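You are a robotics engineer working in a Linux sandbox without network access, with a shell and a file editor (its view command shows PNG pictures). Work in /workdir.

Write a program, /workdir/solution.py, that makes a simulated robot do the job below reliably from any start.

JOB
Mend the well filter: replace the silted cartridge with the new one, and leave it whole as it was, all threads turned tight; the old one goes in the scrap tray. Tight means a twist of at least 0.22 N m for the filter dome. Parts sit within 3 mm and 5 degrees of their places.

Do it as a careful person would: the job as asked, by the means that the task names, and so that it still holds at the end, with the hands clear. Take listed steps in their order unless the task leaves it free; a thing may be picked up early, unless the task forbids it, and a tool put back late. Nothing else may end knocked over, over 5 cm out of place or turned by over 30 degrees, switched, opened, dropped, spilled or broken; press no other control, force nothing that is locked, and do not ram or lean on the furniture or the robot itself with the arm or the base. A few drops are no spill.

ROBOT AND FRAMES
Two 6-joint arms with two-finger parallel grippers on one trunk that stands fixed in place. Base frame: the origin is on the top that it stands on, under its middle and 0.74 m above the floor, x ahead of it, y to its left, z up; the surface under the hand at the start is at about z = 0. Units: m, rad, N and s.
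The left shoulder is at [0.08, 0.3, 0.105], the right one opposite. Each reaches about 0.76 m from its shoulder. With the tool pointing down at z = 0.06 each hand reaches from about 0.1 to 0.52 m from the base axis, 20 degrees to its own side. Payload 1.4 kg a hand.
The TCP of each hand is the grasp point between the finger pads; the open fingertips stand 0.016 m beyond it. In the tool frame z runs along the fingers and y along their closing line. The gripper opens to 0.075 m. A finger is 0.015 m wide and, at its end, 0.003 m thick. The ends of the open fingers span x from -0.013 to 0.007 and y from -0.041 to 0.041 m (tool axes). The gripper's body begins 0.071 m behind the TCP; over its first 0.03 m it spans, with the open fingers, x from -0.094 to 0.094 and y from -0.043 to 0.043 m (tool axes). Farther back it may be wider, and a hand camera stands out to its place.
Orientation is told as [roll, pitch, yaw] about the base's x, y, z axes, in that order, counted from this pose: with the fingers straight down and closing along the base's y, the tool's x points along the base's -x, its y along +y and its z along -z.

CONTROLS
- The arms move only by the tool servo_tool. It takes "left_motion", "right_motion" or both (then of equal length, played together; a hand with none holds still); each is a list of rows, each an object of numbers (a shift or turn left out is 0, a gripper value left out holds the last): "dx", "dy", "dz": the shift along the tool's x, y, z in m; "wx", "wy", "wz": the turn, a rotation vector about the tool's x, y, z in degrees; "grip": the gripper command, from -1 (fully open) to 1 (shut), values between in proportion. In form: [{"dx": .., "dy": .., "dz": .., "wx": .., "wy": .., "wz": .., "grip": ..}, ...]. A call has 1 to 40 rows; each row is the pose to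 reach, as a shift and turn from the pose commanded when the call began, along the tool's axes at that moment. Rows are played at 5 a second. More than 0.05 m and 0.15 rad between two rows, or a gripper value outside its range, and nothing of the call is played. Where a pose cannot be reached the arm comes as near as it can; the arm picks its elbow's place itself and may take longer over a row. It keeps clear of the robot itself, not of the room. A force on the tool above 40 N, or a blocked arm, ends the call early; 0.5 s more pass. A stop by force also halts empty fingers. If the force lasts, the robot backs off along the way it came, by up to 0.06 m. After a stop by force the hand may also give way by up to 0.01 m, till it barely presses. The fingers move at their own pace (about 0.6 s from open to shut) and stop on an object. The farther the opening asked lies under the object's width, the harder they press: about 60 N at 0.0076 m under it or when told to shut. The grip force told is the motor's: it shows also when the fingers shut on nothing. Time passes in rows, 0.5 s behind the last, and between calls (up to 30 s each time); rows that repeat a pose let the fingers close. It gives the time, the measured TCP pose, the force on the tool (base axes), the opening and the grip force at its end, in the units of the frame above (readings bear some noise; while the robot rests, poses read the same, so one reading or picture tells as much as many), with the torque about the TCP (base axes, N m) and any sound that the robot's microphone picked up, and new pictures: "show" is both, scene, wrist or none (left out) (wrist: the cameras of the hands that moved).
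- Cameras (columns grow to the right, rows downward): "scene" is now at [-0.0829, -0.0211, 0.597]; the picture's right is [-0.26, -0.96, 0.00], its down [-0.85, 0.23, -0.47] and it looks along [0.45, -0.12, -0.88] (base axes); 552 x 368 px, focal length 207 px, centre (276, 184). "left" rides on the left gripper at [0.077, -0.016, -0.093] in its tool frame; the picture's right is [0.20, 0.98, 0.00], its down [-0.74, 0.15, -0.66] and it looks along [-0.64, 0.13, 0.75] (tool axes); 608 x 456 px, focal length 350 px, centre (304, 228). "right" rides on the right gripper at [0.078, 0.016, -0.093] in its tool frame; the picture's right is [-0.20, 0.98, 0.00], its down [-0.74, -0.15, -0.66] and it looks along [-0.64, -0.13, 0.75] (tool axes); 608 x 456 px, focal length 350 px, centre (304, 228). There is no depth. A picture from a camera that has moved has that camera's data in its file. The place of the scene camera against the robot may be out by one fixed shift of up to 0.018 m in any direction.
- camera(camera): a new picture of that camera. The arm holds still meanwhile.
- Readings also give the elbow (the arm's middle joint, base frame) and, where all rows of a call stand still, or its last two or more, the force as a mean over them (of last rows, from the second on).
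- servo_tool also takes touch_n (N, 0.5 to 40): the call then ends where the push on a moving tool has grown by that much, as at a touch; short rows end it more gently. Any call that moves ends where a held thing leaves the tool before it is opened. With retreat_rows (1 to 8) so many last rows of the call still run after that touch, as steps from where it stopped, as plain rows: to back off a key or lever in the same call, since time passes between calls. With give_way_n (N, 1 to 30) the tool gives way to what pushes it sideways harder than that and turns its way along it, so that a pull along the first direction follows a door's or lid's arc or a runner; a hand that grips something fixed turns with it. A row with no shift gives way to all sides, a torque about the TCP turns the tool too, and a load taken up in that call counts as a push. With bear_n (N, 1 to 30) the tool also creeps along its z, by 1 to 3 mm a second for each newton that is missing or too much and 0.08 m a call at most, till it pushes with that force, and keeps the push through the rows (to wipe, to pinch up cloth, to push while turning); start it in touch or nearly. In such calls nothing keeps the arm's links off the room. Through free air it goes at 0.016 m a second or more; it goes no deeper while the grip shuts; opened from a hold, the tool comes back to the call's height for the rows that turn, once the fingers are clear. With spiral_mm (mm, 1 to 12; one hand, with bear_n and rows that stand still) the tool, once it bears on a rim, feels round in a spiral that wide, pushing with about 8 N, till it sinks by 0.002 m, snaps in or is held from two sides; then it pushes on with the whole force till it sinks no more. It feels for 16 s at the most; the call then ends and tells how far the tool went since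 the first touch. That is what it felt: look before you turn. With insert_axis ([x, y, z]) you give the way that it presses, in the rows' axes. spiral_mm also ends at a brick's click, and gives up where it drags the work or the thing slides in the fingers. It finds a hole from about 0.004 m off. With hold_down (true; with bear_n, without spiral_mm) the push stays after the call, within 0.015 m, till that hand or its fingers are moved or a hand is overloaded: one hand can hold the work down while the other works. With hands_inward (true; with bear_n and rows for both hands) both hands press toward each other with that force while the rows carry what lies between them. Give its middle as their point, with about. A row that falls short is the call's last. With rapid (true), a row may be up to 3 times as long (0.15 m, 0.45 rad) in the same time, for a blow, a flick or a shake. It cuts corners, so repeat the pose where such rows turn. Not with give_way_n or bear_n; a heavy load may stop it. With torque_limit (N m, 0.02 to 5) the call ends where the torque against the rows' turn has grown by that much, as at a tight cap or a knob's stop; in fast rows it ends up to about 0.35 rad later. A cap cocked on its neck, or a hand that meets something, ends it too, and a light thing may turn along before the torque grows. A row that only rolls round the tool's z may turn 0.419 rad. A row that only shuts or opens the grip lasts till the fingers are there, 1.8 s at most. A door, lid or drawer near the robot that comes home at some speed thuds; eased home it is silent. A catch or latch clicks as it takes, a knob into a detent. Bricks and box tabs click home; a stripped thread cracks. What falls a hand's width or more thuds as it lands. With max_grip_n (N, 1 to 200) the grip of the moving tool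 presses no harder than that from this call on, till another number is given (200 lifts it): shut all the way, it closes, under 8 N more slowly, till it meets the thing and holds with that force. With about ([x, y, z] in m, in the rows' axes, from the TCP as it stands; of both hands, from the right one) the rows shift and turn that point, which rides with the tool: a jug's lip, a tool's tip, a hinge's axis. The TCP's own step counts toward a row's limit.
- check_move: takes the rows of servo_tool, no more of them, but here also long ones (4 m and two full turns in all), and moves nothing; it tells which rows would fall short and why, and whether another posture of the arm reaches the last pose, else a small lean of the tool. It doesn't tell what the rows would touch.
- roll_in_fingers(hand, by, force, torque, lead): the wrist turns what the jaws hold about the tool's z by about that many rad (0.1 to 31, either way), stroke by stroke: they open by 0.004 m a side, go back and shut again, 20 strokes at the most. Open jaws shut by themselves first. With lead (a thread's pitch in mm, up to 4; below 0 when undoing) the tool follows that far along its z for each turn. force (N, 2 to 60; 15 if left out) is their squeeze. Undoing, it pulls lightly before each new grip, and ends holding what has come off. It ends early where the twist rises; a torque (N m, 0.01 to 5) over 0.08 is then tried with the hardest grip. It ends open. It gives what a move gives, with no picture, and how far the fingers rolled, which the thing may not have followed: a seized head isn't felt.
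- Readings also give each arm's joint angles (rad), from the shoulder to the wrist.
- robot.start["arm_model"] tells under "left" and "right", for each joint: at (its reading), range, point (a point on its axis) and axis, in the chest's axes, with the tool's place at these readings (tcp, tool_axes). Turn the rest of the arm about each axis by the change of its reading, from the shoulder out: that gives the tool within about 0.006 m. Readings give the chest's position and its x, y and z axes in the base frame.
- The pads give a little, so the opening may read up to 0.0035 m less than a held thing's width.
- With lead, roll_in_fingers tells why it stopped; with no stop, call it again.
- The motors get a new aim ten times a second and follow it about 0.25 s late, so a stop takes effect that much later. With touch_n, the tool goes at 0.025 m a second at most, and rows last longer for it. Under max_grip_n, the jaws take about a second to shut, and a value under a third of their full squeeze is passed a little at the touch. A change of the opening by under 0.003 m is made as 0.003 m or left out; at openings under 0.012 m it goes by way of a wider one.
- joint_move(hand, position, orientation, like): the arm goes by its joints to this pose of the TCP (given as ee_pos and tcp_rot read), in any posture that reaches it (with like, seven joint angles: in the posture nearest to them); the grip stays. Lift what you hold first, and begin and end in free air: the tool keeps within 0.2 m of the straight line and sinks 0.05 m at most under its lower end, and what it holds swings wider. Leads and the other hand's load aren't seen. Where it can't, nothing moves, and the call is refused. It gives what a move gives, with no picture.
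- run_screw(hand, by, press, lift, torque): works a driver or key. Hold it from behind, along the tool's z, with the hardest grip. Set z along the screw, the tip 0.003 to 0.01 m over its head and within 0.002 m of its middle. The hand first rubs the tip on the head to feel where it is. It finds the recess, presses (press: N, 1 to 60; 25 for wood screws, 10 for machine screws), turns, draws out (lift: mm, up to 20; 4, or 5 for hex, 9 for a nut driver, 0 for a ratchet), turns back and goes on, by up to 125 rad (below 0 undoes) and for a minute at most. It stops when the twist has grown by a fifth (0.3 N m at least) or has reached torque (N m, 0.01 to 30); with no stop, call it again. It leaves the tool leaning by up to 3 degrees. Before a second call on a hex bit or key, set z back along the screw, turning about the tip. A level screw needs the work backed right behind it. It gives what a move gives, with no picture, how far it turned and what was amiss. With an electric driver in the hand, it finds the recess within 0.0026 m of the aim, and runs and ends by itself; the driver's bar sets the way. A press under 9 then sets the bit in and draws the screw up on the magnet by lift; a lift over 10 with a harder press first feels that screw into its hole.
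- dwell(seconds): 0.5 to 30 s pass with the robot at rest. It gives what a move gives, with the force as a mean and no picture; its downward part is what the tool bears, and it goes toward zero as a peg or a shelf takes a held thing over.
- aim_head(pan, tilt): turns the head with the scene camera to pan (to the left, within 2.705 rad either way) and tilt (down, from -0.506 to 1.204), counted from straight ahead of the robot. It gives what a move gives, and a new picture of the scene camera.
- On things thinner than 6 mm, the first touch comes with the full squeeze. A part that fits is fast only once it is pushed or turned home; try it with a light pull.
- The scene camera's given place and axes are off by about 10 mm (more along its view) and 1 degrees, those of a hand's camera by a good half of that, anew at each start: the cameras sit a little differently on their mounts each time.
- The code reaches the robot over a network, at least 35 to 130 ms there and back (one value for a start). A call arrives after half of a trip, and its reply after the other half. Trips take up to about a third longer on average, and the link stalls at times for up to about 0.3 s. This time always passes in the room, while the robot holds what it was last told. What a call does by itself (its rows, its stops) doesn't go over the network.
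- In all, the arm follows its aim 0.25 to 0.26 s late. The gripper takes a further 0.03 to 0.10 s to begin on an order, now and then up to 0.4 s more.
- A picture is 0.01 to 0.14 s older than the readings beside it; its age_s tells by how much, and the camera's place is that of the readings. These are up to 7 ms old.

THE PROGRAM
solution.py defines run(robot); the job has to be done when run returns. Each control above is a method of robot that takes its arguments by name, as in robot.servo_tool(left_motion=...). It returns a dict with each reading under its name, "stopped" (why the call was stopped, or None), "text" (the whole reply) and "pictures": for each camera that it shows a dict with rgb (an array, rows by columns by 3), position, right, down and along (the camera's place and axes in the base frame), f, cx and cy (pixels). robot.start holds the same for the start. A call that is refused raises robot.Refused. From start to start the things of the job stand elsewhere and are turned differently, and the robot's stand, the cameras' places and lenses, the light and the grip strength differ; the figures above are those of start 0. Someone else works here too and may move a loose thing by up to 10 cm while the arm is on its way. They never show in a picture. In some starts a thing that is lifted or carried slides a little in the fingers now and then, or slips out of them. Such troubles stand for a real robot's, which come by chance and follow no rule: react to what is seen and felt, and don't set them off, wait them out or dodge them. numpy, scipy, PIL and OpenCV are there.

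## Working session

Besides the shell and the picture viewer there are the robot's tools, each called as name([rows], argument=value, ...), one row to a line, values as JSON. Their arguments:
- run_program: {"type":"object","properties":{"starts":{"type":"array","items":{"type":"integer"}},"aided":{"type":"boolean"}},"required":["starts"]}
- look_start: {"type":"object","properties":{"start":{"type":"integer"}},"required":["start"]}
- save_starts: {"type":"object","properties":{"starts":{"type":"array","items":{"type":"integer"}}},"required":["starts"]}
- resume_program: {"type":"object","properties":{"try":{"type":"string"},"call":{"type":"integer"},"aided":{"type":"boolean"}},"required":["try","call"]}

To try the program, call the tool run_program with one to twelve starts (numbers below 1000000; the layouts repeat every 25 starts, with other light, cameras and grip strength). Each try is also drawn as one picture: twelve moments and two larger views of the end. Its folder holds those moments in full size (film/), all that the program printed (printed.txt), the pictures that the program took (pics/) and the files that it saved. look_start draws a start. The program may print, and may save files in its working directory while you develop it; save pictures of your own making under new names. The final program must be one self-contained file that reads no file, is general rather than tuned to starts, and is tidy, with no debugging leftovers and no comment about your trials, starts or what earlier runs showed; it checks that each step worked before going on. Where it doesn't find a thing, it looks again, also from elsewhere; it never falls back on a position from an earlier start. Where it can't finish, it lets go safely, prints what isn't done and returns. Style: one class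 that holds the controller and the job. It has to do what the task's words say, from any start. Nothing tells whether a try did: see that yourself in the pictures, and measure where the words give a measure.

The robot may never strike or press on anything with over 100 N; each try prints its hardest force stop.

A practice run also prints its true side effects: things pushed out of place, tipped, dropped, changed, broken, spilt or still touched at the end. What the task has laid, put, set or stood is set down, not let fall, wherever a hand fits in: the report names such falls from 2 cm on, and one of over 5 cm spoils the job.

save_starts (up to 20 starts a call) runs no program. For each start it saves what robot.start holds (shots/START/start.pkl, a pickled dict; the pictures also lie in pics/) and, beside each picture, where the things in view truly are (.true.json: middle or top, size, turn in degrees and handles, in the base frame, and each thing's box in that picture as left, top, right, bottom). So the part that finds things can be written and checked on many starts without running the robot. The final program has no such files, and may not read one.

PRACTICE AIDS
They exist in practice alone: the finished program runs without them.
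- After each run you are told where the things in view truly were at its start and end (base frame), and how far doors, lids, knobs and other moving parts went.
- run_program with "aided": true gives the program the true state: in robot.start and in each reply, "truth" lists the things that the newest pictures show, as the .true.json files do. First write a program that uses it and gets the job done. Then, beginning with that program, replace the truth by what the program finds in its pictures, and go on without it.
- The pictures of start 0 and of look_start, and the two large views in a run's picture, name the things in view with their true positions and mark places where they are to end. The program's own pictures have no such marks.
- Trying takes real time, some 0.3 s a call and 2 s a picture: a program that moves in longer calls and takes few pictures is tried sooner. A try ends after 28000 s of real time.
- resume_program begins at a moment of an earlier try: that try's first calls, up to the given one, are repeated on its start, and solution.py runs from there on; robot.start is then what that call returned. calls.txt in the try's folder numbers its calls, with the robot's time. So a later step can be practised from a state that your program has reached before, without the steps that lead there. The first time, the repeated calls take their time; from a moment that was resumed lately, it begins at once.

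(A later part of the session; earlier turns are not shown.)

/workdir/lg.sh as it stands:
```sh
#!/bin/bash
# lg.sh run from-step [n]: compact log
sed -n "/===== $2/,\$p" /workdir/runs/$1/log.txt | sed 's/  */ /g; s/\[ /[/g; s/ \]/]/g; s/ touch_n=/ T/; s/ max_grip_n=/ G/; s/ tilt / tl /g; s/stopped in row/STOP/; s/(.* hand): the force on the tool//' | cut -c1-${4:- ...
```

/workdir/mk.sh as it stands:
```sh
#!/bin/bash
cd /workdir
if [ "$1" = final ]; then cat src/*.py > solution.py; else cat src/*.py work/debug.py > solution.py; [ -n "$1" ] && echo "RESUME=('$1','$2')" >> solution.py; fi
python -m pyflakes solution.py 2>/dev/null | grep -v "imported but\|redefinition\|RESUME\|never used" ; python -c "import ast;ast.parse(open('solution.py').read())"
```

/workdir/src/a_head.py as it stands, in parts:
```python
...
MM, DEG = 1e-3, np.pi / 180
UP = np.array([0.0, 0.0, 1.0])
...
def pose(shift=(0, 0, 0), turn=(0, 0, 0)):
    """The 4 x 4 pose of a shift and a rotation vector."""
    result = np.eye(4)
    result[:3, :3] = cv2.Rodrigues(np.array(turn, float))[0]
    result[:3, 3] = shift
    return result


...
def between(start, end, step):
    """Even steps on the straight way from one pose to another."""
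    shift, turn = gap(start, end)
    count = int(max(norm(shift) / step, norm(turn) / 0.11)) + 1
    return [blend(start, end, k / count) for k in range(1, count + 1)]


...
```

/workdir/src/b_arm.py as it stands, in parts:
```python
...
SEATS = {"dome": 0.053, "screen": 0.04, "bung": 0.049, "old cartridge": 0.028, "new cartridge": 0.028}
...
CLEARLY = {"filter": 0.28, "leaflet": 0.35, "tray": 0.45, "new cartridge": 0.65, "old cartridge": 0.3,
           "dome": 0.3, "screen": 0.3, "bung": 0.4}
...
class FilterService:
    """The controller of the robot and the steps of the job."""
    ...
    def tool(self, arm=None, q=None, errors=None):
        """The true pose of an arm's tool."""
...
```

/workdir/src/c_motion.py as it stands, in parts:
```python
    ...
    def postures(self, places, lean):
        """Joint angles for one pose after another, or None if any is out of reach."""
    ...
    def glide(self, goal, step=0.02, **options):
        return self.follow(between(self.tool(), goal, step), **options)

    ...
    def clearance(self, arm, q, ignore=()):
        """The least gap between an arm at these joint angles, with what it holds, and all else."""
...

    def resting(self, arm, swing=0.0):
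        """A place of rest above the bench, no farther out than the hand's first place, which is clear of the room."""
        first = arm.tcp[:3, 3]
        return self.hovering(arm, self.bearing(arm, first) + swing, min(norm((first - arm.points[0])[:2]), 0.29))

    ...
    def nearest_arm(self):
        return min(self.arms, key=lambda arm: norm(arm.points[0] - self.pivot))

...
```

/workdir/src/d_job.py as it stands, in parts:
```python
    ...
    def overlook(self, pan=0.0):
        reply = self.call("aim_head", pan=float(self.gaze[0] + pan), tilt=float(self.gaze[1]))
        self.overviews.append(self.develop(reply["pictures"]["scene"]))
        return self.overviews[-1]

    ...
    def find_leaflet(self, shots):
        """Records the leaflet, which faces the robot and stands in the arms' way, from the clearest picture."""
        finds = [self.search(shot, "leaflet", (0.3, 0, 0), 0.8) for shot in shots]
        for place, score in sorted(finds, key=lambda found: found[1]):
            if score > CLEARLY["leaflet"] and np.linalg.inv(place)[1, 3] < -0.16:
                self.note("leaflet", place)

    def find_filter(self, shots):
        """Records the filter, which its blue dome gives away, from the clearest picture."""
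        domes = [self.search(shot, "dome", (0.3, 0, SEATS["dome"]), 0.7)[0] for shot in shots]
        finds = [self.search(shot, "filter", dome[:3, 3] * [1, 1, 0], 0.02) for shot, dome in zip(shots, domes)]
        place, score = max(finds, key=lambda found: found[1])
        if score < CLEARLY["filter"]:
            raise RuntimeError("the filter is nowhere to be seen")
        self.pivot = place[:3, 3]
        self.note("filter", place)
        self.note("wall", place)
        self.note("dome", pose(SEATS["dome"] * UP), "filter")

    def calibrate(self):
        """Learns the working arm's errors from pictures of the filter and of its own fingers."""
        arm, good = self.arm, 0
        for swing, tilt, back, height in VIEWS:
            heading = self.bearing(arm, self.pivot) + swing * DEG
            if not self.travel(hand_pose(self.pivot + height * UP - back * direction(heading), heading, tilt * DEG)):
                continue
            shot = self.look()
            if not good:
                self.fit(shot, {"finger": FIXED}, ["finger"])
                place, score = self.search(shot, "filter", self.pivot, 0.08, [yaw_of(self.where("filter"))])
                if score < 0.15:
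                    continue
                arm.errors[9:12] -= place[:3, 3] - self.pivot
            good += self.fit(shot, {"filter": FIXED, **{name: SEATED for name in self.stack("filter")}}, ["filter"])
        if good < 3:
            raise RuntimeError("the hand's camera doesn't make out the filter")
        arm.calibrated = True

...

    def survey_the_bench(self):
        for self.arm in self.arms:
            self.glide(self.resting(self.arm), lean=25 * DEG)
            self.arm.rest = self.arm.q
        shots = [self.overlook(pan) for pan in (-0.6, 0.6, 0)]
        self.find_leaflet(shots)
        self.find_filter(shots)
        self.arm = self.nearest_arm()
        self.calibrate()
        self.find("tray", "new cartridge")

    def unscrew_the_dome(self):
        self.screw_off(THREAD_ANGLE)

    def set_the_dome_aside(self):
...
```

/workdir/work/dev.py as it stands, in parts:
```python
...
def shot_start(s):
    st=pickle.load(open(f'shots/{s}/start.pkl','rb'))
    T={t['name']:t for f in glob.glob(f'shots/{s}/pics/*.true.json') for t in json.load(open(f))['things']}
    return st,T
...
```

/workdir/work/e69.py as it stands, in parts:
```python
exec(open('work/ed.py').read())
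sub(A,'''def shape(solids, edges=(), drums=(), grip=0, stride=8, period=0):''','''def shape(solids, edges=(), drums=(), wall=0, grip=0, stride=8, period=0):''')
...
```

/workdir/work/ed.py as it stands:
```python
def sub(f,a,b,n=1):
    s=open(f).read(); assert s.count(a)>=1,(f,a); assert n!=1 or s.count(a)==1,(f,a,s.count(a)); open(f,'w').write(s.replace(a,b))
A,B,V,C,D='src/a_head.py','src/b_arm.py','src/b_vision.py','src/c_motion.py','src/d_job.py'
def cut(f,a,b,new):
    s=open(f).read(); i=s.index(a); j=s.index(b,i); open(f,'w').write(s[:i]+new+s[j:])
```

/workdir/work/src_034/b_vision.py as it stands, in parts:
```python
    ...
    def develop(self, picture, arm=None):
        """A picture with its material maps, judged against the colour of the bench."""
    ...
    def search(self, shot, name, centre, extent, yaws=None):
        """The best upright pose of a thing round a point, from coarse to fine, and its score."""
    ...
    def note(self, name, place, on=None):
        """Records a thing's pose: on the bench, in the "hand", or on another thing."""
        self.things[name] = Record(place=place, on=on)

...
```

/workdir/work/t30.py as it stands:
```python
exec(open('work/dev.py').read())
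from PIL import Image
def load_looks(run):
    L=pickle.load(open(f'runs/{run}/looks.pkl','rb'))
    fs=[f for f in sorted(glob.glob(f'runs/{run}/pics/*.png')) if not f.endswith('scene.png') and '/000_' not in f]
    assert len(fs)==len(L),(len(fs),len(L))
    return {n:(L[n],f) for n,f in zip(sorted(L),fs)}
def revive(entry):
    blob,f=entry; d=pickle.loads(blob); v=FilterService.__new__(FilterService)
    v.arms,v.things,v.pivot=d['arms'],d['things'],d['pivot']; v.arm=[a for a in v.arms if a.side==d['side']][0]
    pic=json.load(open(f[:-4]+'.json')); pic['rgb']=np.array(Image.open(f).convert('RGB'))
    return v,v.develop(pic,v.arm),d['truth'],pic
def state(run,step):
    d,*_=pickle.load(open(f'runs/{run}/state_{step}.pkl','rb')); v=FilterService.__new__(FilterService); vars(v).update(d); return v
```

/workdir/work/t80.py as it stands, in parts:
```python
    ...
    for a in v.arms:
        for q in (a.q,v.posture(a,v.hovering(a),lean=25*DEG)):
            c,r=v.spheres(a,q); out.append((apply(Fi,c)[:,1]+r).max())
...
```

resume_program(try="034_start160", call=82, aided=true)

```text
start 160: the program ran to its end; ended at 218 s after 31 calls; force stops 0; side effects: none; picture: runs/038_start160/film.png
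truly, at the start (base frame, m): new cartridge middle [0.386, -0.152, 0.035], turned -138.0 degrees; wire screen middle [0.283, -0.212, 0.071], turned -45.0 degrees; filter dome middle [0.283, -0.212, 0.102], turned -40.0 degrees; scrap top [0.429, -0.431, 0.004], turned -54.0 degrees; scrap tray middle [0.429, -0.431, 0.018], turned -54.0 degrees; leaflet middle [0.555, -0.002, 0.133], turned -45.0 degrees
truly, at the end (base frame, m): new cartridge middle [0.386, -0.152, 0.035], turned -138.0 degrees; wire screen middle [0.283, -0.212, 0.071], turned -45.0 degrees; sealing bung middle [0.283, -0.212, 0.106], turned -45.0 degrees; filter dome middle [0.21, -0.003, 0.049], turned 63.0 degrees; silted cartridge middle [0.283, -0.212, 0.063], turned -45.0 degrees; scrap top [0.429, -0.431, 0.004], turned -54.0 degrees; leaflet middle [0.555, -0.002, 0.133], turned -45.0 degrees
Traceback (most recent call last):
  File "solution.py", line 1498, in run
    v.work()
    ~~~~~~^^
  File "solution.py", line 1390, in work
    steps[0]()
    ~~~~~~~~^^
  File "solution.py", line 1431, in <lambda>
    old=getattr(FilterService,name); f=lambda self,*a,**k:fn(old,self,*a,**k); f.__name__=name; setattr(FilterService,name,f)
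                                                          ~~^^^^^^^^^^^^^^^^^
  File "solution.py", line 1504, in <lambda>
    _wrap('set_the_screen_aside',lambda old,v:1/0)
                                              ~^~
ZeroDivisionError: division by zero

calls 113 real 275
```

```bash
cd /workdir && sed -i 's/v.hovering(a)/v.resting(a)/' work/t80.py && python work/t80.py | cut -c1-130 | awk '{print}' | sed 's/origin.*hover R start\/hover//' ; grep -n "hovering\|note(" work/t35.py | head; ./mk.sh
```

```text
0 [0.25 0.1 ] -90  [0.274 0.173 0.274 0.173] leaflet [0.079 0.318] -16
1 [ 0.247 -0.177] -45  [0.475 0.427 0.122 0.06 ] leaflet [0.096 0.307] 8
2 [ 0.212 -0.212] -45  [0.479 0.455 0.172 0.11 ] leaflet [0.127 0.23 ] 6
3 [ 0.212 -0.212] -45  [0.479 0.456 0.171 0.11 ] leaflet [0.233 0.291] -12
4 [0.212 0.212] 45  [ 0.197  0.209 -0.227 -0.215] leaflet None None
5 [ 0.247 -0.177] -45  [0.479 0.449 0.122 0.06 ] leaflet [0.052 0.325] -15
6 [ 0.247 -0.177] -45  [0.475 0.427 0.122 0.06 ] leaflet [0.038 0.3  ] 4
7 [ 0.247 -0.177] -45  [0.476 0.428 0.122 0.061] leaflet [0.236 0.28 ] 0
8 [ 0.247 -0.177] -45  [0.48  0.451 0.122 0.061] leaflet [0.058 0.324] -5
9 [ 0.247 -0.177] -45  [0.475 0.427 0.122 0.061] leaflet [0.129 0.276] -13
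10 [ 0.283 -0.212] -45  [0.479 0.45  0.121 0.06 ] leaflet [0.044 0.341] 0
11 [ 0.247 -0.177] -45  [0.475 0.427 0.123 0.061] leaflet [0.088 0.325] 2
12 [ 0.247 -0.177] -45  [0.475 0.427 0.123 0.06 ] leaflet [0.255 0.255] -13
13 [ 0.283 -0.212] -45  [0.475 0.426 0.121 0.06 ] leaflet [0.057 0.214] -5
14 [ 0.247 -0.177] -45  [0.475 0.427 0.122 0.061] leaflet [0.192 0.285] 8
15 [0.389 0.318] -135  [0.175 0.103 0.474 0.426] leaflet [0.083 0.338] -13
16 [0.25 0.1 ] -90  [0.274 0.173 0.274 0.173] leaflet [0.065 0.348] -9
17 [ 0.212 -0.212] -45  [0.479 0.456 0.172 0.11 ] leaflet [0.201 0.307] -12
18 [ 0.247 -0.177] -45  [0.475 0.427 0.122 0.061] leaflet [0.055 0.335] 8
19 [ 0.247 -0.177] -45  [0.475 0.427 0.122 0.06 ] leaflet [0.127 0.293] -2
20 [ 0.247 -0.177] -45  [0.48  0.451 0.122 0.061] leaflet [0.037 0.348] 0
21 [0.25 0.1 ] -90  [0.274 0.173 0.274 0.173] leaflet [0.023 0.286] 5
22 [0.2  0.15] -90  [0.313 0.215 0.324 0.223] leaflet [0.002 0.317] 11
23 [0.25 0.1 ] -90  [0.273 0.173 0.273 0.173] leaflet [0.156 0.321] -6
24 [0.25 0.1 ] -90  [0.274 0.173 0.274 0.173] leaflet [0.017 0.32 ] -13
4:    for a in v.arms: a.q=a.rest=v.posture(a,v.hovering(a),lean=25*DEG)
6:    v.note('filter',P('filter dome')); v.pivot=v.where('filter')[:3,3]
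8:        if t in T: v.note(n,P(t))
17:    v.note('screen',pose(SEATS['screen']*UP),'filter'); v.note('bung',pose(SEATS['bung']*UP),'screen'); mv('screen',v.parking('screen'))
18:    v.note('old cartridge',pose(SEATS['old cartridge']*UP),'filter'); mv('old cartridge',v.tray_floor(),'tray')
```

run_program(starts=[202,203,217,215,222,204,205,210,213,200,208,220], aided=true)

```text
start 202: the program ran to its end; ended at 631 s after 326 calls; force stops 0; side effects: none; picture: runs/039_start202/film.png
truly, at the start (base frame, m): new cartridge middle [0.355, -0.348, 0.035], turned 86.0 degrees; wire screen middle [0.212, -0.212, 0.071], turned -45.0 degrees; filter dome middle [0.212, -0.212, 0.102], turned -45.0 degrees; scrap top [0.502, -0.474, 0.004], turned -45.0 degrees; leaflet middle [0.464, -0.139, 0.133], turned -39.0 degrees; scrap tray middle [0.502, -0.474, 0.018], turned -45.0 degrees
truly, at the end (base frame, m): wire screen middle [0.212, -0.213, 0.071], turned -46.0 degrees; filter dome middle [0.212, -0.212, 0.102], turned 37.0 degrees; silted cartridge middle [0.464, -0.457, 0.039], turned -133.0 degrees; leaflet middle [0.464, -0.139, 0.133], turned -39.0 degrees; scrap tray middle [0.502, -0.474, 0.018], turned -45.0 degrees
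calls 326 real 834

start 203: the program ran to its end; ended at 631 s after 332 calls; force stops 0; side effects: none; picture: runs/039_start203/film.png
truly, at the start (base frame, m): new cartridge middle [0.274, -0.411, 0.035], turned 109.0 degrees; wire screen middle [0.212, -0.212, 0.071], turned -45.0 degrees; filter dome middle [0.212, -0.212, 0.102], turned -45.0 degrees; scrap top [0.502, -0.474, 0.004], turned -45.0 degrees; leaflet middle [0.582, -0.171, 0.133], turned -57.0 degrees; scrap tray middle [0.502, -0.474, 0.018], turned -45.0 degrees
truly, at the end (base frame, m): wire screen middle [0.212, -0.211, 0.07], turned -46.0 degrees; filter dome middle [0.212, -0.212, 0.102], turned 32.0 degrees; silted cartridge middle [0.451, -0.455, 0.039], turned -149.0 degrees; leaflet middle [0.582, -0.171, 0.133], turned -57.0 degrees; scrap tray middle [0.502, -0.474, 0.018], turned -45.0 degrees
calls 332 real 845

start 217: the program ran to its end; ended at 616 s after 327 calls; force stops 0; side effects: none; picture: runs/039_start217/film.png
truly, at the start (base frame, m): new cartridge middle [0.364, -0.36, 0.035], turned -145.0 degrees; wire screen middle [0.212, -0.212, 0.071], turned -45.0 degrees; filter dome middle [0.212, -0.212, 0.102], turned -45.0 degrees; scrap top [0.502, -0.474, 0.004], turned -45.0 degrees; leaflet middle [0.571, -0.137, 0.133], turned -57.0 degrees; scrap tray middle [0.502, -0.474, 0.018], turned -45.0 degrees
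truly, at the end (base frame, m): wire screen middle [0.214, -0.214, 0.07], turned -48.0 degrees; filter dome middle [0.212, -0.212, 0.102], turned 34.0 degrees; silted cartridge middle [0.459, -0.455, 0.039], turned -151.0 degrees; leaflet middle [0.571, -0.137, 0.133], turned -57.0 degrees; scrap tray middle [0.502, -0.474, 0.018], turned -45.0 degrees
calls 327 real 844

start 215: the program ran to its end; ended at 18 s after 8 calls; force stops 0; side effects: none; picture: runs/039_start215/film.png
truly, at the start (base frame, m): new cartridge middle [0.319, 0.386, 0.035], turned 40.0 degrees; wire screen middle [0.389, 0.318, 0.071], turned -135.0 degrees; sealing bung middle [0.389, 0.318, 0.106], turned -135.0 degrees; filter dome middle [0.389, 0.318, 0.102], turned -135.0 degrees; silted cartridge middle [0.389, 0.318, 0.063], turned -135.0 degrees; scrap top [0.214, 0.1, 0.004], turned 126.0 degrees; scrap tray middle [0.214, 0.1, 0.018], turned 126.0 degrees; leaflet middle [0.569, 0.02, 0.133], turned -148.0 degrees; seal grease box middle [0.159, -0.499, 0.028], turned -120.0 degrees
truly, at the end (base frame, m): new cartridge middle [0.319, 0.386, 0.035], turned 40.0 degrees; wire screen middle [0.389, 0.318, 0.071], turned -135.0 degrees; sealing bung middle [0.389, 0.318, 0.106], turned -135.0 degrees; filter dome middle [0.389, 0.318, 0.102], turned -135.0 degrees; silted cartridge middle [0.389, 0.318, 0.063], turned -135.0 degrees; scrap top [0.214, 0.1, 0.004], turned 126.0 degrees; scrap tray middle [0.214, 0.1, 0.018], turned 126.0 degrees; leaflet middle [0.569, 0.02, 0.133], turned -148.0 degrees; seal grease box middle [0.159, -0.499, 0.028], turned -120.0 degrees
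Stopped, because the filter is nowhere to be seen. Not done: survey the bench, unscrew the dome, set the dome aside, set the screen aside, scrap the old cartridge, fit the new cartridge, refit the screen, refit the dome, tighten the dome
calls 8 real 26

start 222: the program ran to its end; ended at 639 s after 342 calls; force stops 0; side effects: none; picture: runs/039_start222/film.png
truly, at the start (base frame, m): new cartridge middle [0.324, 0.051, 0.035], turned 137.0 degrees; wire screen middle [0.2, 0.15, 0.071], turned -90.0 degrees; filter dome middle [0.2, 0.15, 0.102], turned -90.0 degrees; scrap top [0.22, -0.24, 0.004], turned -90.0 degrees; leaflet middle [0.517, 0.148, 0.133], turned -79.0 degrees; scrap tray middle [0.22, -0.24, 0.018], turned -90.0 degrees; seal grease box middle [0.615, -0.59, 0.028], turned -75.0 degrees
truly, at the end (base frame, m): wire screen middle [0.2, 0.149, 0.071], turned -119.0 degrees; filter dome middle [0.2, 0.15, 0.102], turned -50.0 degrees; silted cartridge middle [0.237, -0.195, 0.039], turned -86.0 degrees; scrap top [0.22, -0.24, 0.004], turned -90.0 degrees; leaflet middle [0.517, 0.148, 0.133], turned -79.0 degrees; scrap tray middle [0.22, -0.24, 0.018], turned -90.0 degrees; seal grease box middle [0.615, -0.59, 0.028], turned -75.0 degrees
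calls 342 real 860

start 204: the program ran to its end; ended at 634 s after 330 calls; force stops 0; side effects: none; picture: runs/039_start204/film.png
truly, at the start (base frame, m): new cartridge middle [0.334, 0.124, 0.035], turned 77.0 degrees; wire screen middle [0.212, 0.212, 0.071], turned 45.0 degrees; filter dome middle [0.212, 0.212, 0.102], turned 45.0 degrees; scrap top [0.474, 0.502, 0.004], turned 45.0 degrees; scrap tray middle [0.474, 0.502, 0.018], turned 45.0 degrees
truly, at the end (base frame, m): wire screen middle [0.213, 0.212, 0.07], turned 45.0 degrees; filter dome middle [0.212, 0.212, 0.102], turned 150.0 degrees; silted cartridge middle [0.437, 0.48, 0.039], turned 52.0 degrees; scrap tray middle [0.474, 0.502, 0.018], turned 45.0 degrees; leaflet middle [-0.015, 0.505, 0.133], turned 48.0 degrees
calls 330 real 844

start 205: the program ran to its end; ended at 595 s after 327 calls; force stops 0; side effects: none; picture: runs/039_start205/film.png
truly, at the start (base frame, m): new cartridge middle [0.402, -0.3, 0.035], turned 156.0 degrees; wire screen middle [0.247, -0.177, 0.071], turned -45.0 degrees; filter dome middle [0.247, -0.177, 0.102], turned -45.0 degrees; scrap top [0.537, -0.438, 0.004], turned -45.0 degrees; scrap tray middle [0.537, -0.438, 0.018], turned -45.0 degrees; leaflet middle [0.513, 0.016, 0.133], turned -60.0 degrees
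truly, at the end (base frame, m): wire screen middle [0.249, -0.176, 0.07], turned -45.0 degrees; filter dome middle [0.247, -0.177, 0.102], turned 29.0 degrees; silted cartridge middle [0.489, -0.418, 0.039], turned -91.0 degrees; scrap tray middle [0.537, -0.438, 0.018], turned -45.0 degrees; leaflet middle [0.513, 0.016, 0.133], turned -60.0 degrees
calls 327 real 780

start 210: the program ran to its end; ended at 601 s after 320 calls; force stops 0; side effects: none; picture: runs/039_start210/film.png
truly, at the start (base frame, m): new cartridge middle [0.386, -0.152, 0.035], turned -138.0 degrees; wire screen middle [0.283, -0.212, 0.071], turned -45.0 degrees; filter dome middle [0.283, -0.212, 0.102], turned -41.0 degrees; scrap top [0.429, -0.431, 0.004], turned -54.0 degrees; scrap tray middle [0.429, -0.431, 0.018], turned -54.0 degrees; leaflet middle [0.555, -0.002, 0.133], turned -45.0 degrees
truly, at the end (base frame, m): wire screen middle [0.285, -0.212, 0.07], turned 14.0 degrees; filter dome middle [0.283, -0.212, 0.102], turned 22.0 degrees; silted cartridge middle [0.428, -0.43, 0.039], turned -89.0 degrees; scrap top [0.429, -0.431, 0.004], turned -54.0 degrees; scrap tray middle [0.429, -0.431, 0.018], turned -54.0 degrees; leaflet middle [0.555, -0.002, 0.133], turned -45.0 degrees
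calls 320 real 811

start 213: the program ran to its end; ended at 330 s after 176 calls; force stops 0; side effects: wf silted was dropped, not set down; picture: runs/039_start213/film.png
truly, at the start (base frame, m): new cartridge middle [0.438, -0.327, 0.035], turned 163.0 degrees; wire screen middle [0.283, -0.212, 0.071], turned -45.0 degrees; filter dome middle [0.283, -0.212, 0.102], turned -41.0 degrees; silted cartridge middle [0.283, -0.212, 0.063], turned -45.0 degrees; leaflet middle [0.475, -0.101, 0.133], turned -50.0 degrees; scrap tray middle [0.573, -0.474, 0.018], turned -45.0 degrees
truly, at the end (base frame, m): new cartridge middle [0.438, -0.337, 0.035], turned 161.0 degrees; wire screen middle [0.144, 0.071, 0.031], turned 15.0 degrees; sealing bung middle [0.144, 0.071, 0.066], turned 15.0 degrees; filter dome middle [0.282, -0.407, 0.049], turned -31.0 degrees; silted cartridge middle [0.423, -0.257, 0.024], turned 172.0 degrees; scrap top [0.573, -0.474, 0.004], turned -45.0 degrees; leaflet middle [0.475, -0.101, 0.133], turned -50.0 degrees; scrap tray middle [0.573, -0.474, 0.018], turned -45.0 degrees
Trying again, because the old cartridge slipped out of the fingers.
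Trying again, because no hand can take the old cartridge where it has to go.
Trying again, because no hand can take the old cartridge where it has to go.
Trying again, because no hand can take the old cartridge where it has to go.
Stopped, because no hand can take the old cartridge where it has to go. Not done: scrap the old cartridge, fit the new cartridge, refit the screen, refit the dome, tighten the dome
calls 176 real 437

start 200: the program ran to its end; ended at 650 s after 350 calls; force stops 0; side effects: none; picture: runs/039_start200/film.png
truly, at the start (base frame, m): new cartridge middle [0.073, -0.091, 0.035], turned -170.0 degrees; wire screen middle [0.25, 0.1, 0.071], turned -90.0 degrees; filter dome middle [0.25, 0.1, 0.102], turned -90.0 degrees; silted cartridge middle [0.25, 0.1, 0.063], turned -90.0 degrees; scrap top [0.27, -0.29, 0.004], turned -90.0 degrees; scrap tray middle [0.27, -0.29, 0.018], turned -90.0 degrees; leaflet middle [0.568, 0.021, 0.133], turned -106.0 degrees; seal grease box middle [0.665, -0.64, 0.028], turned -75.0 degrees
truly, at the end (base frame, m): new cartridge middle [0.25, 0.1, 0.063], turned 113.0 degrees; wire screen middle [0.25, 0.1, 0.071], turned -89.0 degrees; filter dome middle [0.25, 0.1, 0.102], turned -42.0 degrees; silted cartridge middle [0.267, -0.288, 0.039], turned -179.0 degrees; scrap top [0.27, -0.29, 0.004], turned -90.0 degrees; scrap tray middle [0.27, -0.29, 0.018], turned -90.0 degrees; leaflet middle [0.568, 0.021, 0.133], turned -106.0 degrees
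calls 350 real 872

start 208: the program ran to its end; ended at 607 s after 332 calls; force stops 0; side effects: none; picture: runs/039_start208/film.png
truly, at the start (base frame, m): new cartridge middle [0.39, -0.314, 0.035], turned 94.0 degrees; wire screen middle [0.247, -0.177, 0.071], turned -45.0 degrees; filter dome middle [0.247, -0.177, 0.102], turned -45.0 degrees; scrap tray middle [0.537, -0.438, 0.018], turned -45.0 degrees; leaflet middle [0.517, 0.011, 0.133], turned -50.0 degrees
truly, at the end (base frame, m): wire screen middle [0.249, -0.177, 0.071], turned -45.0 degrees; filter dome middle [0.247, -0.177, 0.102], turned 32.0 degrees; silted cartridge middle [0.49, -0.42, 0.039], turned -94.0 degrees; scrap tray middle [0.537, -0.438, 0.018], turned -45.0 degrees; leaflet middle [0.517, 0.011, 0.133], turned -50.0 degrees
calls 332 real 790

start 220: the program ran to its end; ended at 606 s after 342 calls; force stops 0; side effects: none; picture: runs/039_start220/film.png
truly, at the start (base frame, m): new cartridge middle [0.382, -0.275, 0.035], turned 130.0 degrees; wire screen middle [0.247, -0.177, 0.071], turned -45.0 degrees; filter dome middle [0.247, -0.177, 0.102], turned -45.0 degrees; scrap tray middle [0.537, -0.438, 0.018], turned -45.0 degrees; leaflet middle [0.519, 0.043, 0.133], turned -45.0 degrees
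truly, at the end (base frame, m): wire screen middle [0.248, -0.177, 0.071], turned -44.0 degrees; filter dome middle [0.247, -0.177, 0.102], turned 31.0 degrees; silted cartridge middle [0.491, -0.419, 0.039], turned -91.0 degrees; scrap tray middle [0.537, -0.438, 0.018], turned -45.0 degrees; leaflet middle [0.519, 0.043, 0.133], turned -45.0 degrees
calls 342 real 794
```

```bash
cd /workdir && cat runs/039_start215/log.txt | cut -c1-150; ./lg.sh 039_start213 scrap_the_old_cartridge 60 220; grep -l leant runs/039*/log.txt; python -c "
import cv2,numpy as np,glob
f=sorted(glob.glob('runs/039_start215/pics/*scene.png'));print(f)
i=[cv2.imread(x) for x in f[:4]];cv2.imwrite('work/v_a.png',np.vstack([np.hstack(i[:2]),np.hstack(i[2:])]))"
```

```text
0 ===== survey_the_bench
1   t=2 l n=5 [340.8 230.9 209.1] yaw -14 tilt 16.7 F [ 5 -1  4] Mz 0.09 w 0.075 
2   t=4 r n=5 [ 340.2 -230.3  209.9] yaw 14 tilt 16.8 F [3 1 4] Mz -0.1 w 0.075 
5   search leaflet scene 0.9 [575.6  43.8   0. ] -147
5   search leaflet scene 0.94 [562.5  48.1   0. ] -148
5   search leaflet scene 0.92 [571.2  43.8   0. ] -147
5   search dome scene 0.35 [307. 272.  53.] 0
5   search dome scene 0.41 [300. 296.  53.] 0
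5   search dome scene 0.45 [308. 286.  53.] 0
5   search filter scene 0.13 [335.8 280.8   0. ] -133
5   search filter scene 0.13 [328.8 292.2   0. ] -138
5   search filter scene 0.15 [336.8 292.2   0. ] -136
5 FREE_HAND [19s]
6   t=16 r n=2 [ 340.9 -229.8  210.1] yaw 14 tilt 17.0 F [ 0  0 -1] Mz -0.04 w 0.075 
7   t=16 r n=1 [ 340.9 -229.8  210.2] yaw 14 tilt 17.0 F [ 0 -1 -1] Mz -0.03 w 0.075 
8   t=18 r n=5 [ 341.  -230.3  210.1] yaw 14 tilt 17.0 F [2 0 3] Mz 0.08 w 0.075 
142 ===== scrap_the_old_cartridge
142 SCRAP_PLACE [356s]
142 plan -> (right 0.332 0.260)
143 t=273 r n=32 [135.9 -213.6 142.1] yaw -22 tl 21.6 F [6 -2 2] Mz -0.07 w 0.0749 
144 search tray hand 0.88 [285.2 -262.2 0.] 135
144 fit True {'filter': 0.0, 'tray': 0.96} tool [0.2 -0. 1.1] moved [-1.7 -0.7 -0.] err[-3. 2.8 -0.5] tl 0.0/0 dyaw 0 true 0
144 scrap_place -> @[530.2 -483.2 4.]
144 TAKE old cartridge @[530.2 -483.2 4.] [366s]
144 plan -> (right 0.332 0.260)
145 t=279 r n=14 [-28.9 -5.5 148.9] yaw 15 tl 19.2 F [4 1 2] Mz 0.08 w 0.0749 
146 fit True {'filter': 0.91, 'old ca': 0.86} tool [-0.2 -0. -0.1] moved [-0.4 -0. -0.3] err[-0.3 0. -0.3] tl 0.2/0
147 t=280 r n=2 [-2.7 0.2 124.6] yaw 15 tl 18.5 F [0 1 2] Mz -0.04 w 0.0749 
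147 GRASP old cartridge @[292.2 -238.2 85.7] [374s]
148 t=282 r n=7 T10 [2.4 0.3 105.1] yaw 15 tl 18.9 F [-1 0 2] Mz -0.02 w 0.0749 
149 t=284 r n=7 T10 [-0.4 0.4 85.7] yaw 15 tl 18.9 F [4 1 2] Mz 0.08 w 0.0749 
150 t=285 r n=1 [0.3 -0.2 85.4] yaw 14 tl 19.3 F [2 3 1] Mz 0.06 w 0.0749 
151 t=287 r n=4 G45 [-0.4 0.8 85.9] yaw 14 tl 19.4 F [2 1 2] Mz 0.02 w 0.0472 
151 LIFT old cartridge @[292.1 -238.3 27.7] filter [379s]
152 t=288 r n=4 [0.1 0.9 95.6] yaw 14 tl 19.2 F [-3 -1 -4] Mz 0.01 w 0.0472 <old err[0.1 -0.8 -0.5] tl 0.3/0>
153 t=290 r n=4 [-0.9 1. 104.8] yaw 14 tl 19.2 F [-1 0 -4] Mz -0.02 w 0.0472 <old err[-0.8 0.3 -0.3] tl 0.3/0>
154 t=291 r n=4 [-1.1 0.5 114.6] yaw 14 tl 19.1 F [1 0 -4] Mz 0.0 w 0.0472 <old err[-0. -0.3 0.4] tl 0.4/0>
155 t=293 r n=4 [-0.7 0.6 124.9] yaw 14 tl 19.6 F [-2 -1 -4] Mz -0.02 w 0.0472 <old err[-0.5 -0.1 -0.3] tl 0.2/0>
156 t=294 r n=4 [-0.6 0.4 133.2] yaw 14 tl 19.6 F [-4 -1 -5] Mz 0.01 w 0.0472 <old err[-0.4 -0.3 0.] tl 0.0/0>
156 PARK old cartridge @[530.2 -483.2 4.] [388s]
156 BRING old cartridge @[530.2 -483.2 4.] [388s]
157 inhand old cartridge 0.37 slid [-0.6 0.6 -0.] 0.1 was err[-0.4 -0.3 0.] tl 0.0/0 now err[-0.1 0.5 0.2] tl 0.1/0
158 t=298 r n=19 [184.3 -138.6 155.7] yaw -10 tl 19.9 F [-1 0 -1] Mz 0.06 w 0.0048 <old err[45.6 -91.9 108.7] tl 0.2/90> STOP 11 (right hand): the held thing left the tool; the commanded pose is now the measured one
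158 FREE_HAND [395s]
159 t=300 r n=2 [184.3 -138.5 155.8] yaw -10 tl 19.9 F [0 0 -1] Mz 0.02 w 0.075 
160 t=301 r n=2 [187.1 -138.7 186.2] yaw -10 tl 21.0 F [-7 1 -5] Mz 0.03 w 0.075 
160 SCRAP_PLACE [397s]
160 plan -> (right 0.332 -0.706)
161 t=305 r n=9 [136.3 -207.7 138.5] yaw -21 tl 19.4 F [7 -1 2] Mz 0.01 w 0.075 
162 search tray hand 0.98 [286.3 -265.7 0.] 134
162 fit True {'filter': 0.0, 'tray': 0.96} tool [0.1 0.1 0.4] moved [-1.8 -0.6 -0.] err[-2.1 -0.6 -0.5] tl 0.0/0 dyaw 0 true 0
163 not_red -> 0.000
163 scrap_place -> @[531.3 -486.3 4.]
163 TAKE old cartridge @[531.3 -486.3 4.] [405s]
163 plan -> (right 0.332 -0.706)
164 t=311 r n=11 [163.8 -118.1 120.9] yaw -40 tl 19.4 F [2 0 3] Mz 0.05 w 0.075 
165 search old cartridge hand 0.3 [334.1 -161.8 0.] 0
166 t=313 r n=9 [155.4 -130.3 126.7] yaw -12 tl 19.1 F [1 2 -2] Mz -0.07 w 0.075 
167 search old cartridge hand 0.33 [341.1 -86.8 0.] 0
167 fit True {'filter': 0.0, 'old ca': 0.61} tool [-0.1 -0.1 -0.2] moved [0.9 1.4 0.] err[202.6 -38.6 11.] tl 0.0/90
167 FREE_HAND [417s]
168 t=316 r n=2 [155.6 -130.5 126.8] yaw -11 tl 19.2 F [1 0 -2] Mz -0.08 w 0.075 
169 t=317 r n=2 [157.8 -130.5 159.7] yaw -11 tl 20.0 F [-6 0 -4] Mz -0.06 w 0.075 
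169 SCRAP_PLACE [421s]
169 FREE_HAND [424s]
170 t=320 r n=2 [154.8 -130.1 159.3] yaw -11 tl 19.2 F [-7 1 -4] Mz -0.08 w 0.075 
171 t=321 r n=2 [157.8 -129.9 188.7] yaw -11 tl 20.0 F [-7 1 -5] Mz -0.02 w 0.075 
171 SCRAP_PLACE [426s]
171 FREE_HAND [427s]
172 t=323 r n=2 [155. -129.7 189.7] yaw -11 tl 19.2 F [-6 1 -5] Mz -0.07 w 0.075 
173 t=324 r n=1 [156.4 -130.4 199.3] yaw -11 tl 19.7 F [-7 0 -6] Mz -0.03 w 0.075 
173 SCRAP_PLACE [430s]
173 FREE_HAND [432s]
174 t=326 r n=2 [154.6 -130.2 199.2] yaw -11 tl 19.3 F [-8 2 -5] Mz -0.08 w 0.075 
175 t=327 r n=1 [155.4 -130.5 200.1] yaw -11 tl 19.3 F [-8 1 -6] Mz -0.02 w 0.075 
176 t=330 r n=9 [42.4 -157.9 209.4] yaw -19 tl 16.8 F [2 0 2] Mz -0.04 w 0.075 
['runs/039_start215/pics/000_scene.png', 'runs/039_start215/pics/003_scene.png', 'runs/039_start215/pics/004_scene.png', 'runs/039_start215/pics/005_scene.png']
```

View /workdir/work/v_a.png

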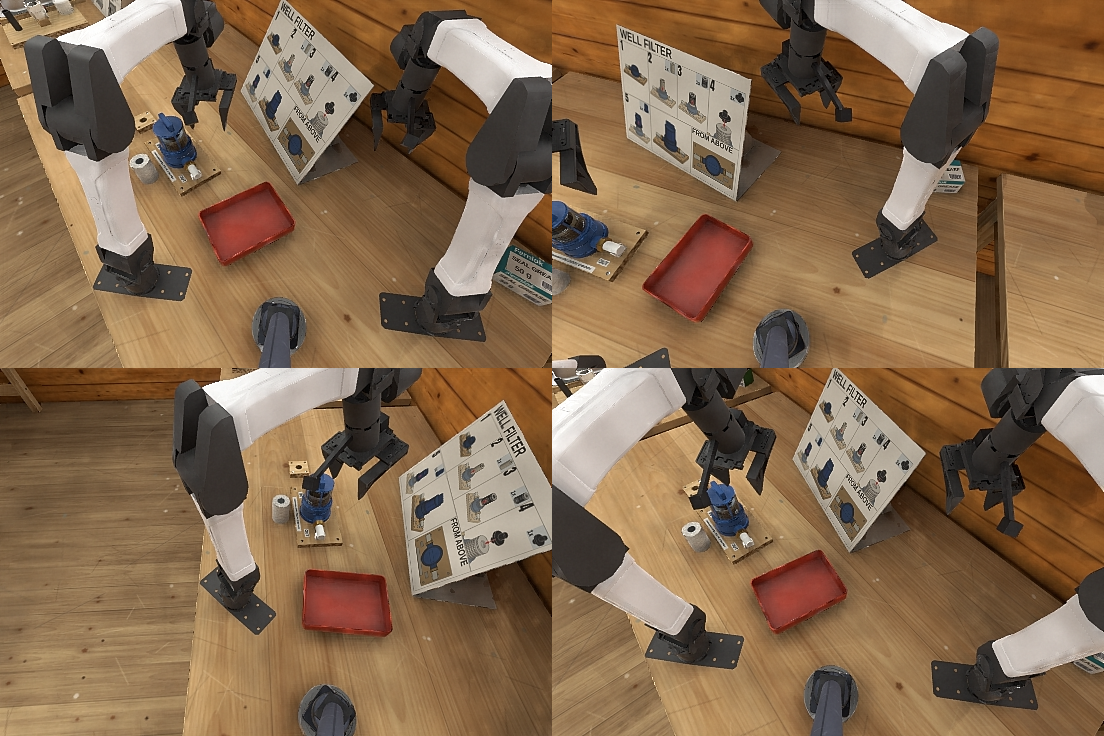

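View /workdir/runs/039_start213/film.png

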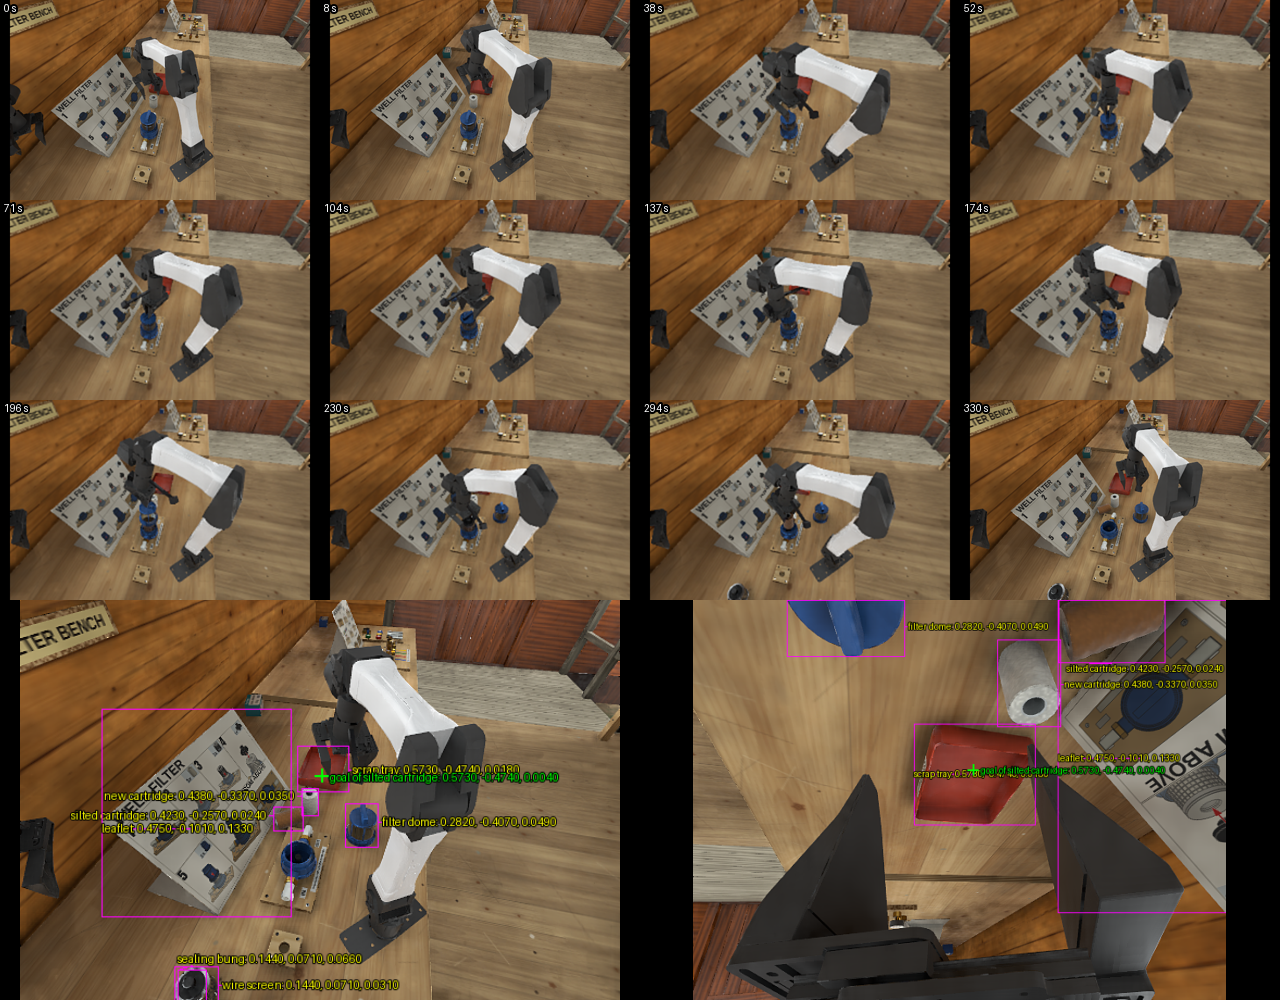

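```bash
cd /workdir && for f in $(grep -l "slipped" runs/*/printed.txt); do d=$(dirname $f); echo "== $d: $(tr '\n' '|' < $f | cut -c1-260)"; grep -n -m1 -B1 "FREE_HAND" $d/log.txt | head -1 | sed 's/  */ /g' | cut -c1-200; done; ls -d runs/*_start* | wc -l
```

```text
== runs/024_start46: Stopped because the screen slipped out. Not done: refit_screen, refit_dome, turn_back, tighten|calls 253 real 707|
== runs/027_start71: Trying again, because the screen slipped out of the fingers.|Trying again, because no hand can take the screen where it has to go.|Trying again, because no hand can take the screen where it has to go.|Trying again, because no hand can take the screen where it 
317-230 t=405 l n=23 [ 75.1 318.7 154.2] yaw 21 tilt 9.0 F [ 0 -1 0] Mz 0.01 w 0.0 <scre err[ 88.8 -60.5 107.2] tilt 1.9/90> stopped in row 5 (left hand): the held thing left the tool; the commanded p
== runs/031_start101: Trying again, because the dome slipped out of the fingers.|Trying again, because no hand can take the dome where it has to go.|Trying again, because no hand can take the dome where it has to go.|Trying again, because no hand can take the dome where it has to g
129-98 t=201 r n=5 [ -1. 0.1 181.4] yaw 47 tilt 19.1 F [0 0 0] Mz 0.0 w 0.0 <dome err[-0.9 -0.1 22. ] tilt 0.2/0 dyaw 0 true 91> stopped in row 5 (right hand): the held thing left the tool; the comman
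== runs/032_start127: Trying again, because the old cartridge slipped out of the fingers.|Trying again, because the tray isn't where it was.|Trying again, because the dome slipped out of the fingers.|Stopped, because the dome's rib couldn't be gripped. Not done: tighten the dome|ca
221-159 t=314 r n=5 [ 1.4 -0.5 122.4] yaw 62 tilt 10.6 F [0 1 0] Mz 0.0 w 0.0 <old err[ 0.3 -0.1 36.4] tilt 0.1/0> stopped in row 5 (right hand): the held thing left the tool; the commanded pose is no
== runs/032_start141: Trying again, because the dome slipped out of the fingers.|Stopped, because the dome's rib couldn't be gripped. Not done: tighten the dome|calls 306 real 699|
354-255 t=448 l n=3 [-142.7 -21. 121.7] yaw -78 tilt 19.4 F [ 0 -1 0] Mz 0.01 w 0.0 <dome err[ 0.6 7.2 23.9] tilt 0.2/0 dyaw -3 true 15> stopped in row 3 (left hand): the held thing left the tool; the
== runs/033_start128: Trying again, because the dome slipped out of the fingers.|calls 344 real 1134|
131-94 t=195 r n=5 [ 0.9 -0.6 207.8] yaw 32 tilt 22.9 F [0 1 1] Mz 0.01 w 0.0 <dome err[ 1.1 0.3 48.8] tilt 0.7/0 dyaw -15 true 92> the left forearm leant on something, up to 5 N stopped in row 5 (rig
== runs/039_start213: Trying again, because the old cartridge slipped out of the fingers.|Trying again, because no hand can take the old cartridge where it has to go.|Trying again, because no hand can take the old cartridge where it has to go.|Trying again, because no hand can take
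228-158 t=298 r n=19 [ 184.3 -138.6 155.7] yaw -10 tilt 19.9 F [-1 0 -1] Mz 0.06 w 0.0048 <old err[ 45.6 -91.9 108.7] tilt 0.2/90> stopped in row 11 (right hand): the held thing left the tool; the com
140
```

```bash
cd /workdir && python - <<'E'
exec(open('work/ed.py').read())
cut(D,'''    def find_filter(self, shots):''','''    def calibrate''','''    def find_filter(self, shots):
        """Records the filter, which its blue dome gives away, from the clearest picture; tells whether it is seen."""
        domes = [self.search(shot, "dome", (0.3, 0, SEATS["dome"]), 0.7)[0] for shot in shots]
        finds = [self.search(shot, "filter", dome[:3, 3] * [1, 1, 0], 0.02) for shot, dome in zip(shots, domes)]
        place, score = max(finds, key=lambda found: found[1])
        if score > CLEARLY["filter"]:
            self.pivot = place[:3, 3]
            self.note("filter", place)
            self.note("wall", place)
            self.note("dome", pose(SEATS["dome"] * UP), "filter")
        return score > CLEARLY["filter"]

''')
cut(D,'''    def survey_the_bench(self):''','''        self.arm = self.nearest_arm()
        self.calibrate()''','''    def survey_the_bench(self):
        self.overviews.append(self.develop(self.robot.start["pictures"]["scene"]))
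        for reach in (0.29, 0.24, 0.19):
            for self.arm in self.arms:
                self.glide(self.resting(self.arm, reach=reach), lean=25 * DEG)
                self.arm.rest = self.arm.q
            for pan in (-0.6, 0.6, 0):
                self.overlook(pan)
            if self.find_filter(self.overviews[-4:]):
                break
        else:
            raise RuntimeError("the filter is nowhere to be seen")
        self.find_leaflet(self.overviews)
''')
sub(C,'''    def resting(self, arm, swing=0.0):''','''    def resting(self, arm, swing=0.0, reach=0.29):''')
sub(C,'''[:2]), 0.29))''','''[:2]), reach))''')
E
cat work/t70.py | head -50; cat work/dev.py
```

```text
exec(open('work/t30.py').read())
import re,collections
R=collections.defaultdict(list)
for run in sorted(glob.glob('runs/03[12]*')):
    run=run[5:]; log=open(f'runs/{run}/log.txt').read(); L=load_looks(run)
    for n,name,sc in re.findall(r'\n(\d+) +search ([a-z ]+) hand ([\d.]+)',log):
        if name=='filter': continue
        v,shot,truth,_=revive(L[int(n)])
        if name not in v.things: continue
        P,s=v.search(shot,name,v.where(name)[:3,3]*[1,1,0],0.06,[yaw_of(v.where(name))] if name=='dome' else None); v.note(name,P)
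        ok=v.measure(shot,name,LOOSE); R[name].append((float(sc),s,v.clarity[name],ok))
    try: v=state(run,'unscrew_the_dome')
    except Exception: continue
    tr={n:v.where(n) for n in('tray','new cartridge')}
    f=sorted(glob.glob(f'runs/{run}/pics/*scene.png'))[5]; pic=json.load(open(f[:-4]+'.json')); pic['rgb']=np.array(Image.open(f).convert('RGB')); shot=v.develop(pic)
    for name in tr:
        old=float(re.search(r'search '+name+r' scene ([\d.]+)',log).group(1)); P,s=v.search(shot,name,(0.3,0,0),0.8)
        R['scene '+name].append((old,s,norm(gap(P,tr[name])[0])*1e3,1))
for k,r in R.items():
    r=np.array(r,float); print(k,len(r),'mean',r.mean(0).round(2),'min',r.min(0).round(2),'max',r.max(0).round(2))
    if 'scene' in k: print(r[np.argsort(r[:,1])[:5],:3].round(2).tolist())
import pickle,json,glob,time,sys,os
src=''.join(open(f).read() for f in sorted(glob.glob('/workdir/src/*.py')))
exec(compile(src,'src','exec'))
np.set_printoptions(suppress=True,linewidth=170,precision=3)
def shot_start(s):
    st=pickle.load(open(f'shots/{s}/start.pkl','rb'))
    T={t['name']:t for f in glob.glob(f'shots/{s}/pics/*.true.json') for t in json.load(open(f))['things']}
    return st,T
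def mosaic(ims,cols,f='work/a.png',sc=1):
    h=max(i.shape[0] for i in ims); w=max(i.shape[1] for i in ims)
    ims=[cv2.copyMakeBorder(i,0,h-i.shape[0],0,w-i.shape[1],cv2.BORDER_CONSTANT) for i in ims]
    ims=ims+[0*ims[0]]*(-len(ims)%cols); M=np.vstack([np.hstack(ims[i:i+cols]) for i in range(0,len(ims),cols)])[...,::-1]
    cv2.imwrite(f,cv2.resize(M,None,fx=sc,fy=sc,interpolation=cv2.INTER_AREA))
def draw(v,shot,name,place,im,col=(255,0,0),sc=1):
    _,px,_=v.project(shot,SHAPES[name],(np.linalg.inv(v.camera(shot))@place)[None])
    for p in px[0]:
        if abs(p).max()<3000: cv2.circle(im,((p+0.5)*sc-0.5).round().astype(int),0 if sc==1 else 1,col,-1)
FIXED=np.array([1e-5]*6)
def replay(n):
    """service, log entries and true camera poses (board frame) of a multi-view run"""
    h,O,yaw,L,ps=pickle.load(open(f'work/ba_{n}.pkl','rb')); s=int(n.split('start')[1]) if 'start' in n else 0
    st,_=shot_start(s%25); v=FilterService(Record(start=st)); v.arm=[a for a in v.arms if a.side==h][0]
    v.frame=np.linalg.inv(upright(O,yaw)); v.note('filter',np.eye(4))
    C=[v.frame@framed(c,R.T) for c,R in ps]
    v.arm.mount=np.linalg.inv(v.reading(L[0],h))@framed(L[0]['pictures'][h]['position'],[L[0]['pictures'][h][a] for a in('right','down','along')])
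    return v,L,C
def zoom(v,shot,rgb,names,centre,half=110,sc=4):
    view=np.linalg.inv(v.camera(shot)); m=v.pixels(shot,apply(view,np.array([centre]))[0]); o=m-half
    im=cv2.warpAffine(rgb,np.array([[sc,0,-o[0]*sc],[0,sc,-o[1]*sc]]),(2*half*sc,)*2,flags=cv2.INTER_CUBIC); im=(255*(im/255.)**0.7).astype(np.uint8)
    B=[(n,view@v.where(n)) for n in v.things]+[('finger',view@v.tool(shot.arm)@f) for f in v.fingers(shot.arm)]
    for n,p in B:
        if n not in names: continue
        seen,px,_=[a[0] for a in v.project(shot,SHAPES[n],p[None])]
        for u in (px[v.in_sight(shot,seen,px,B)]-o)*sc: cv2.circle(im,u.round().astype(int),1,(255,0,0),-1)
    return im
```

```bash
cd /workdir && cat > work/t82.py <<'E'
exec(open('work/dev.py').read())
for s in range(25):
    st,T=shot_start(s); v=FilterService(Record(start=st)); shot=v.develop(st['pictures']['scene'])
    ok=v.find_filter([shot]); out=[]
    if ok:
        v.find_leaflet([shot])
        for r in (0.29,0.24,0.19):
            for a in v.arms:
                v.arm=a; q=v.postures(between(v.tool(),v.resting(a,reach=r),0.02),25*DEG)
                if q is None: out.append(None); continue
                out.append(round(1e3*min(v.clearance(a,x) for x in q[1:] or q))); a.q=a.rest=q[-1]
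    print(s,ok,(v.pivot[:2]-T['filter dome']['centre'][:2])*1e3,out)
E
python work/t82.py
```

```text
0 True [-20.25  -7.75] [84, 35, 84, 90, 73, 73]
1 True [ 5.5 -6. ] [-10, 69, 25, 57, 72, 44]
2 True [ 2.75 -2.25] [31, 63, 44, 61, 62, 44]
3 True [16.75 13.75] [46, 69, 62, 63, 73, 44]
4 True [13.25 -5.  ] [60, 121, 59, 97, 44, 73]
5 True [ 1.25 13.  ] [24, 69, 39, 67, 65, 52]
6 True [11.5   6.75] [-47, 69, -3, 62, 23, 47]
7 True [ 10.25 -21.75] [28, 69, 71, 45, 73, 44]
8 True [-13.75 -18.5 ] [3, 69, 23, 62, 46, 44]
9 True [-21.    -3.75] [20, 69, 67, 69, 73, 45]
10 True [17.75 -5.5 ] [44, 40, 61, 44, 73, 44]
11 True [-19.25 -15.25] [-21, 69, 24, 65, 68, 44]
12 True [ -2.75 -12.5 ] [26, 69, 70, 59, 73, 44]
13 True [-17.25   4.25] [13, 65, 54, 44, 73, 44]
14 True [-8.5 21. ] [38, 73, 86, 77, 73, 53]
15 False [-389. -318.] []
16 True [-10. -22.] [84, 75, 84, 97, 73, 73]
17 True [-3.25 -5.25] [17, 57, 32, 64, 49, 44]
18 True [ 6.5  -6.25] [-48, 69, 13, 56, 48, 44]
19 True [  9.5 -14.5] [38, 69, 79, 51, 73, 44]
20 True [-19.5   5.5] [-12, 71, 9, 74, 29, 49]
21 True [ 9.   -3.25] [69, 119, 84, 97, 73, 73]
22 True [ 6.   -4.25] [59, 121, 65, 97, 44, 73]
23 True [-8.5 -1. ] [84, 73, 84, 97, 73, 73]
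24 True [-13.75   6.5 ] [84, 111, 84, 97, 73, 73]
```

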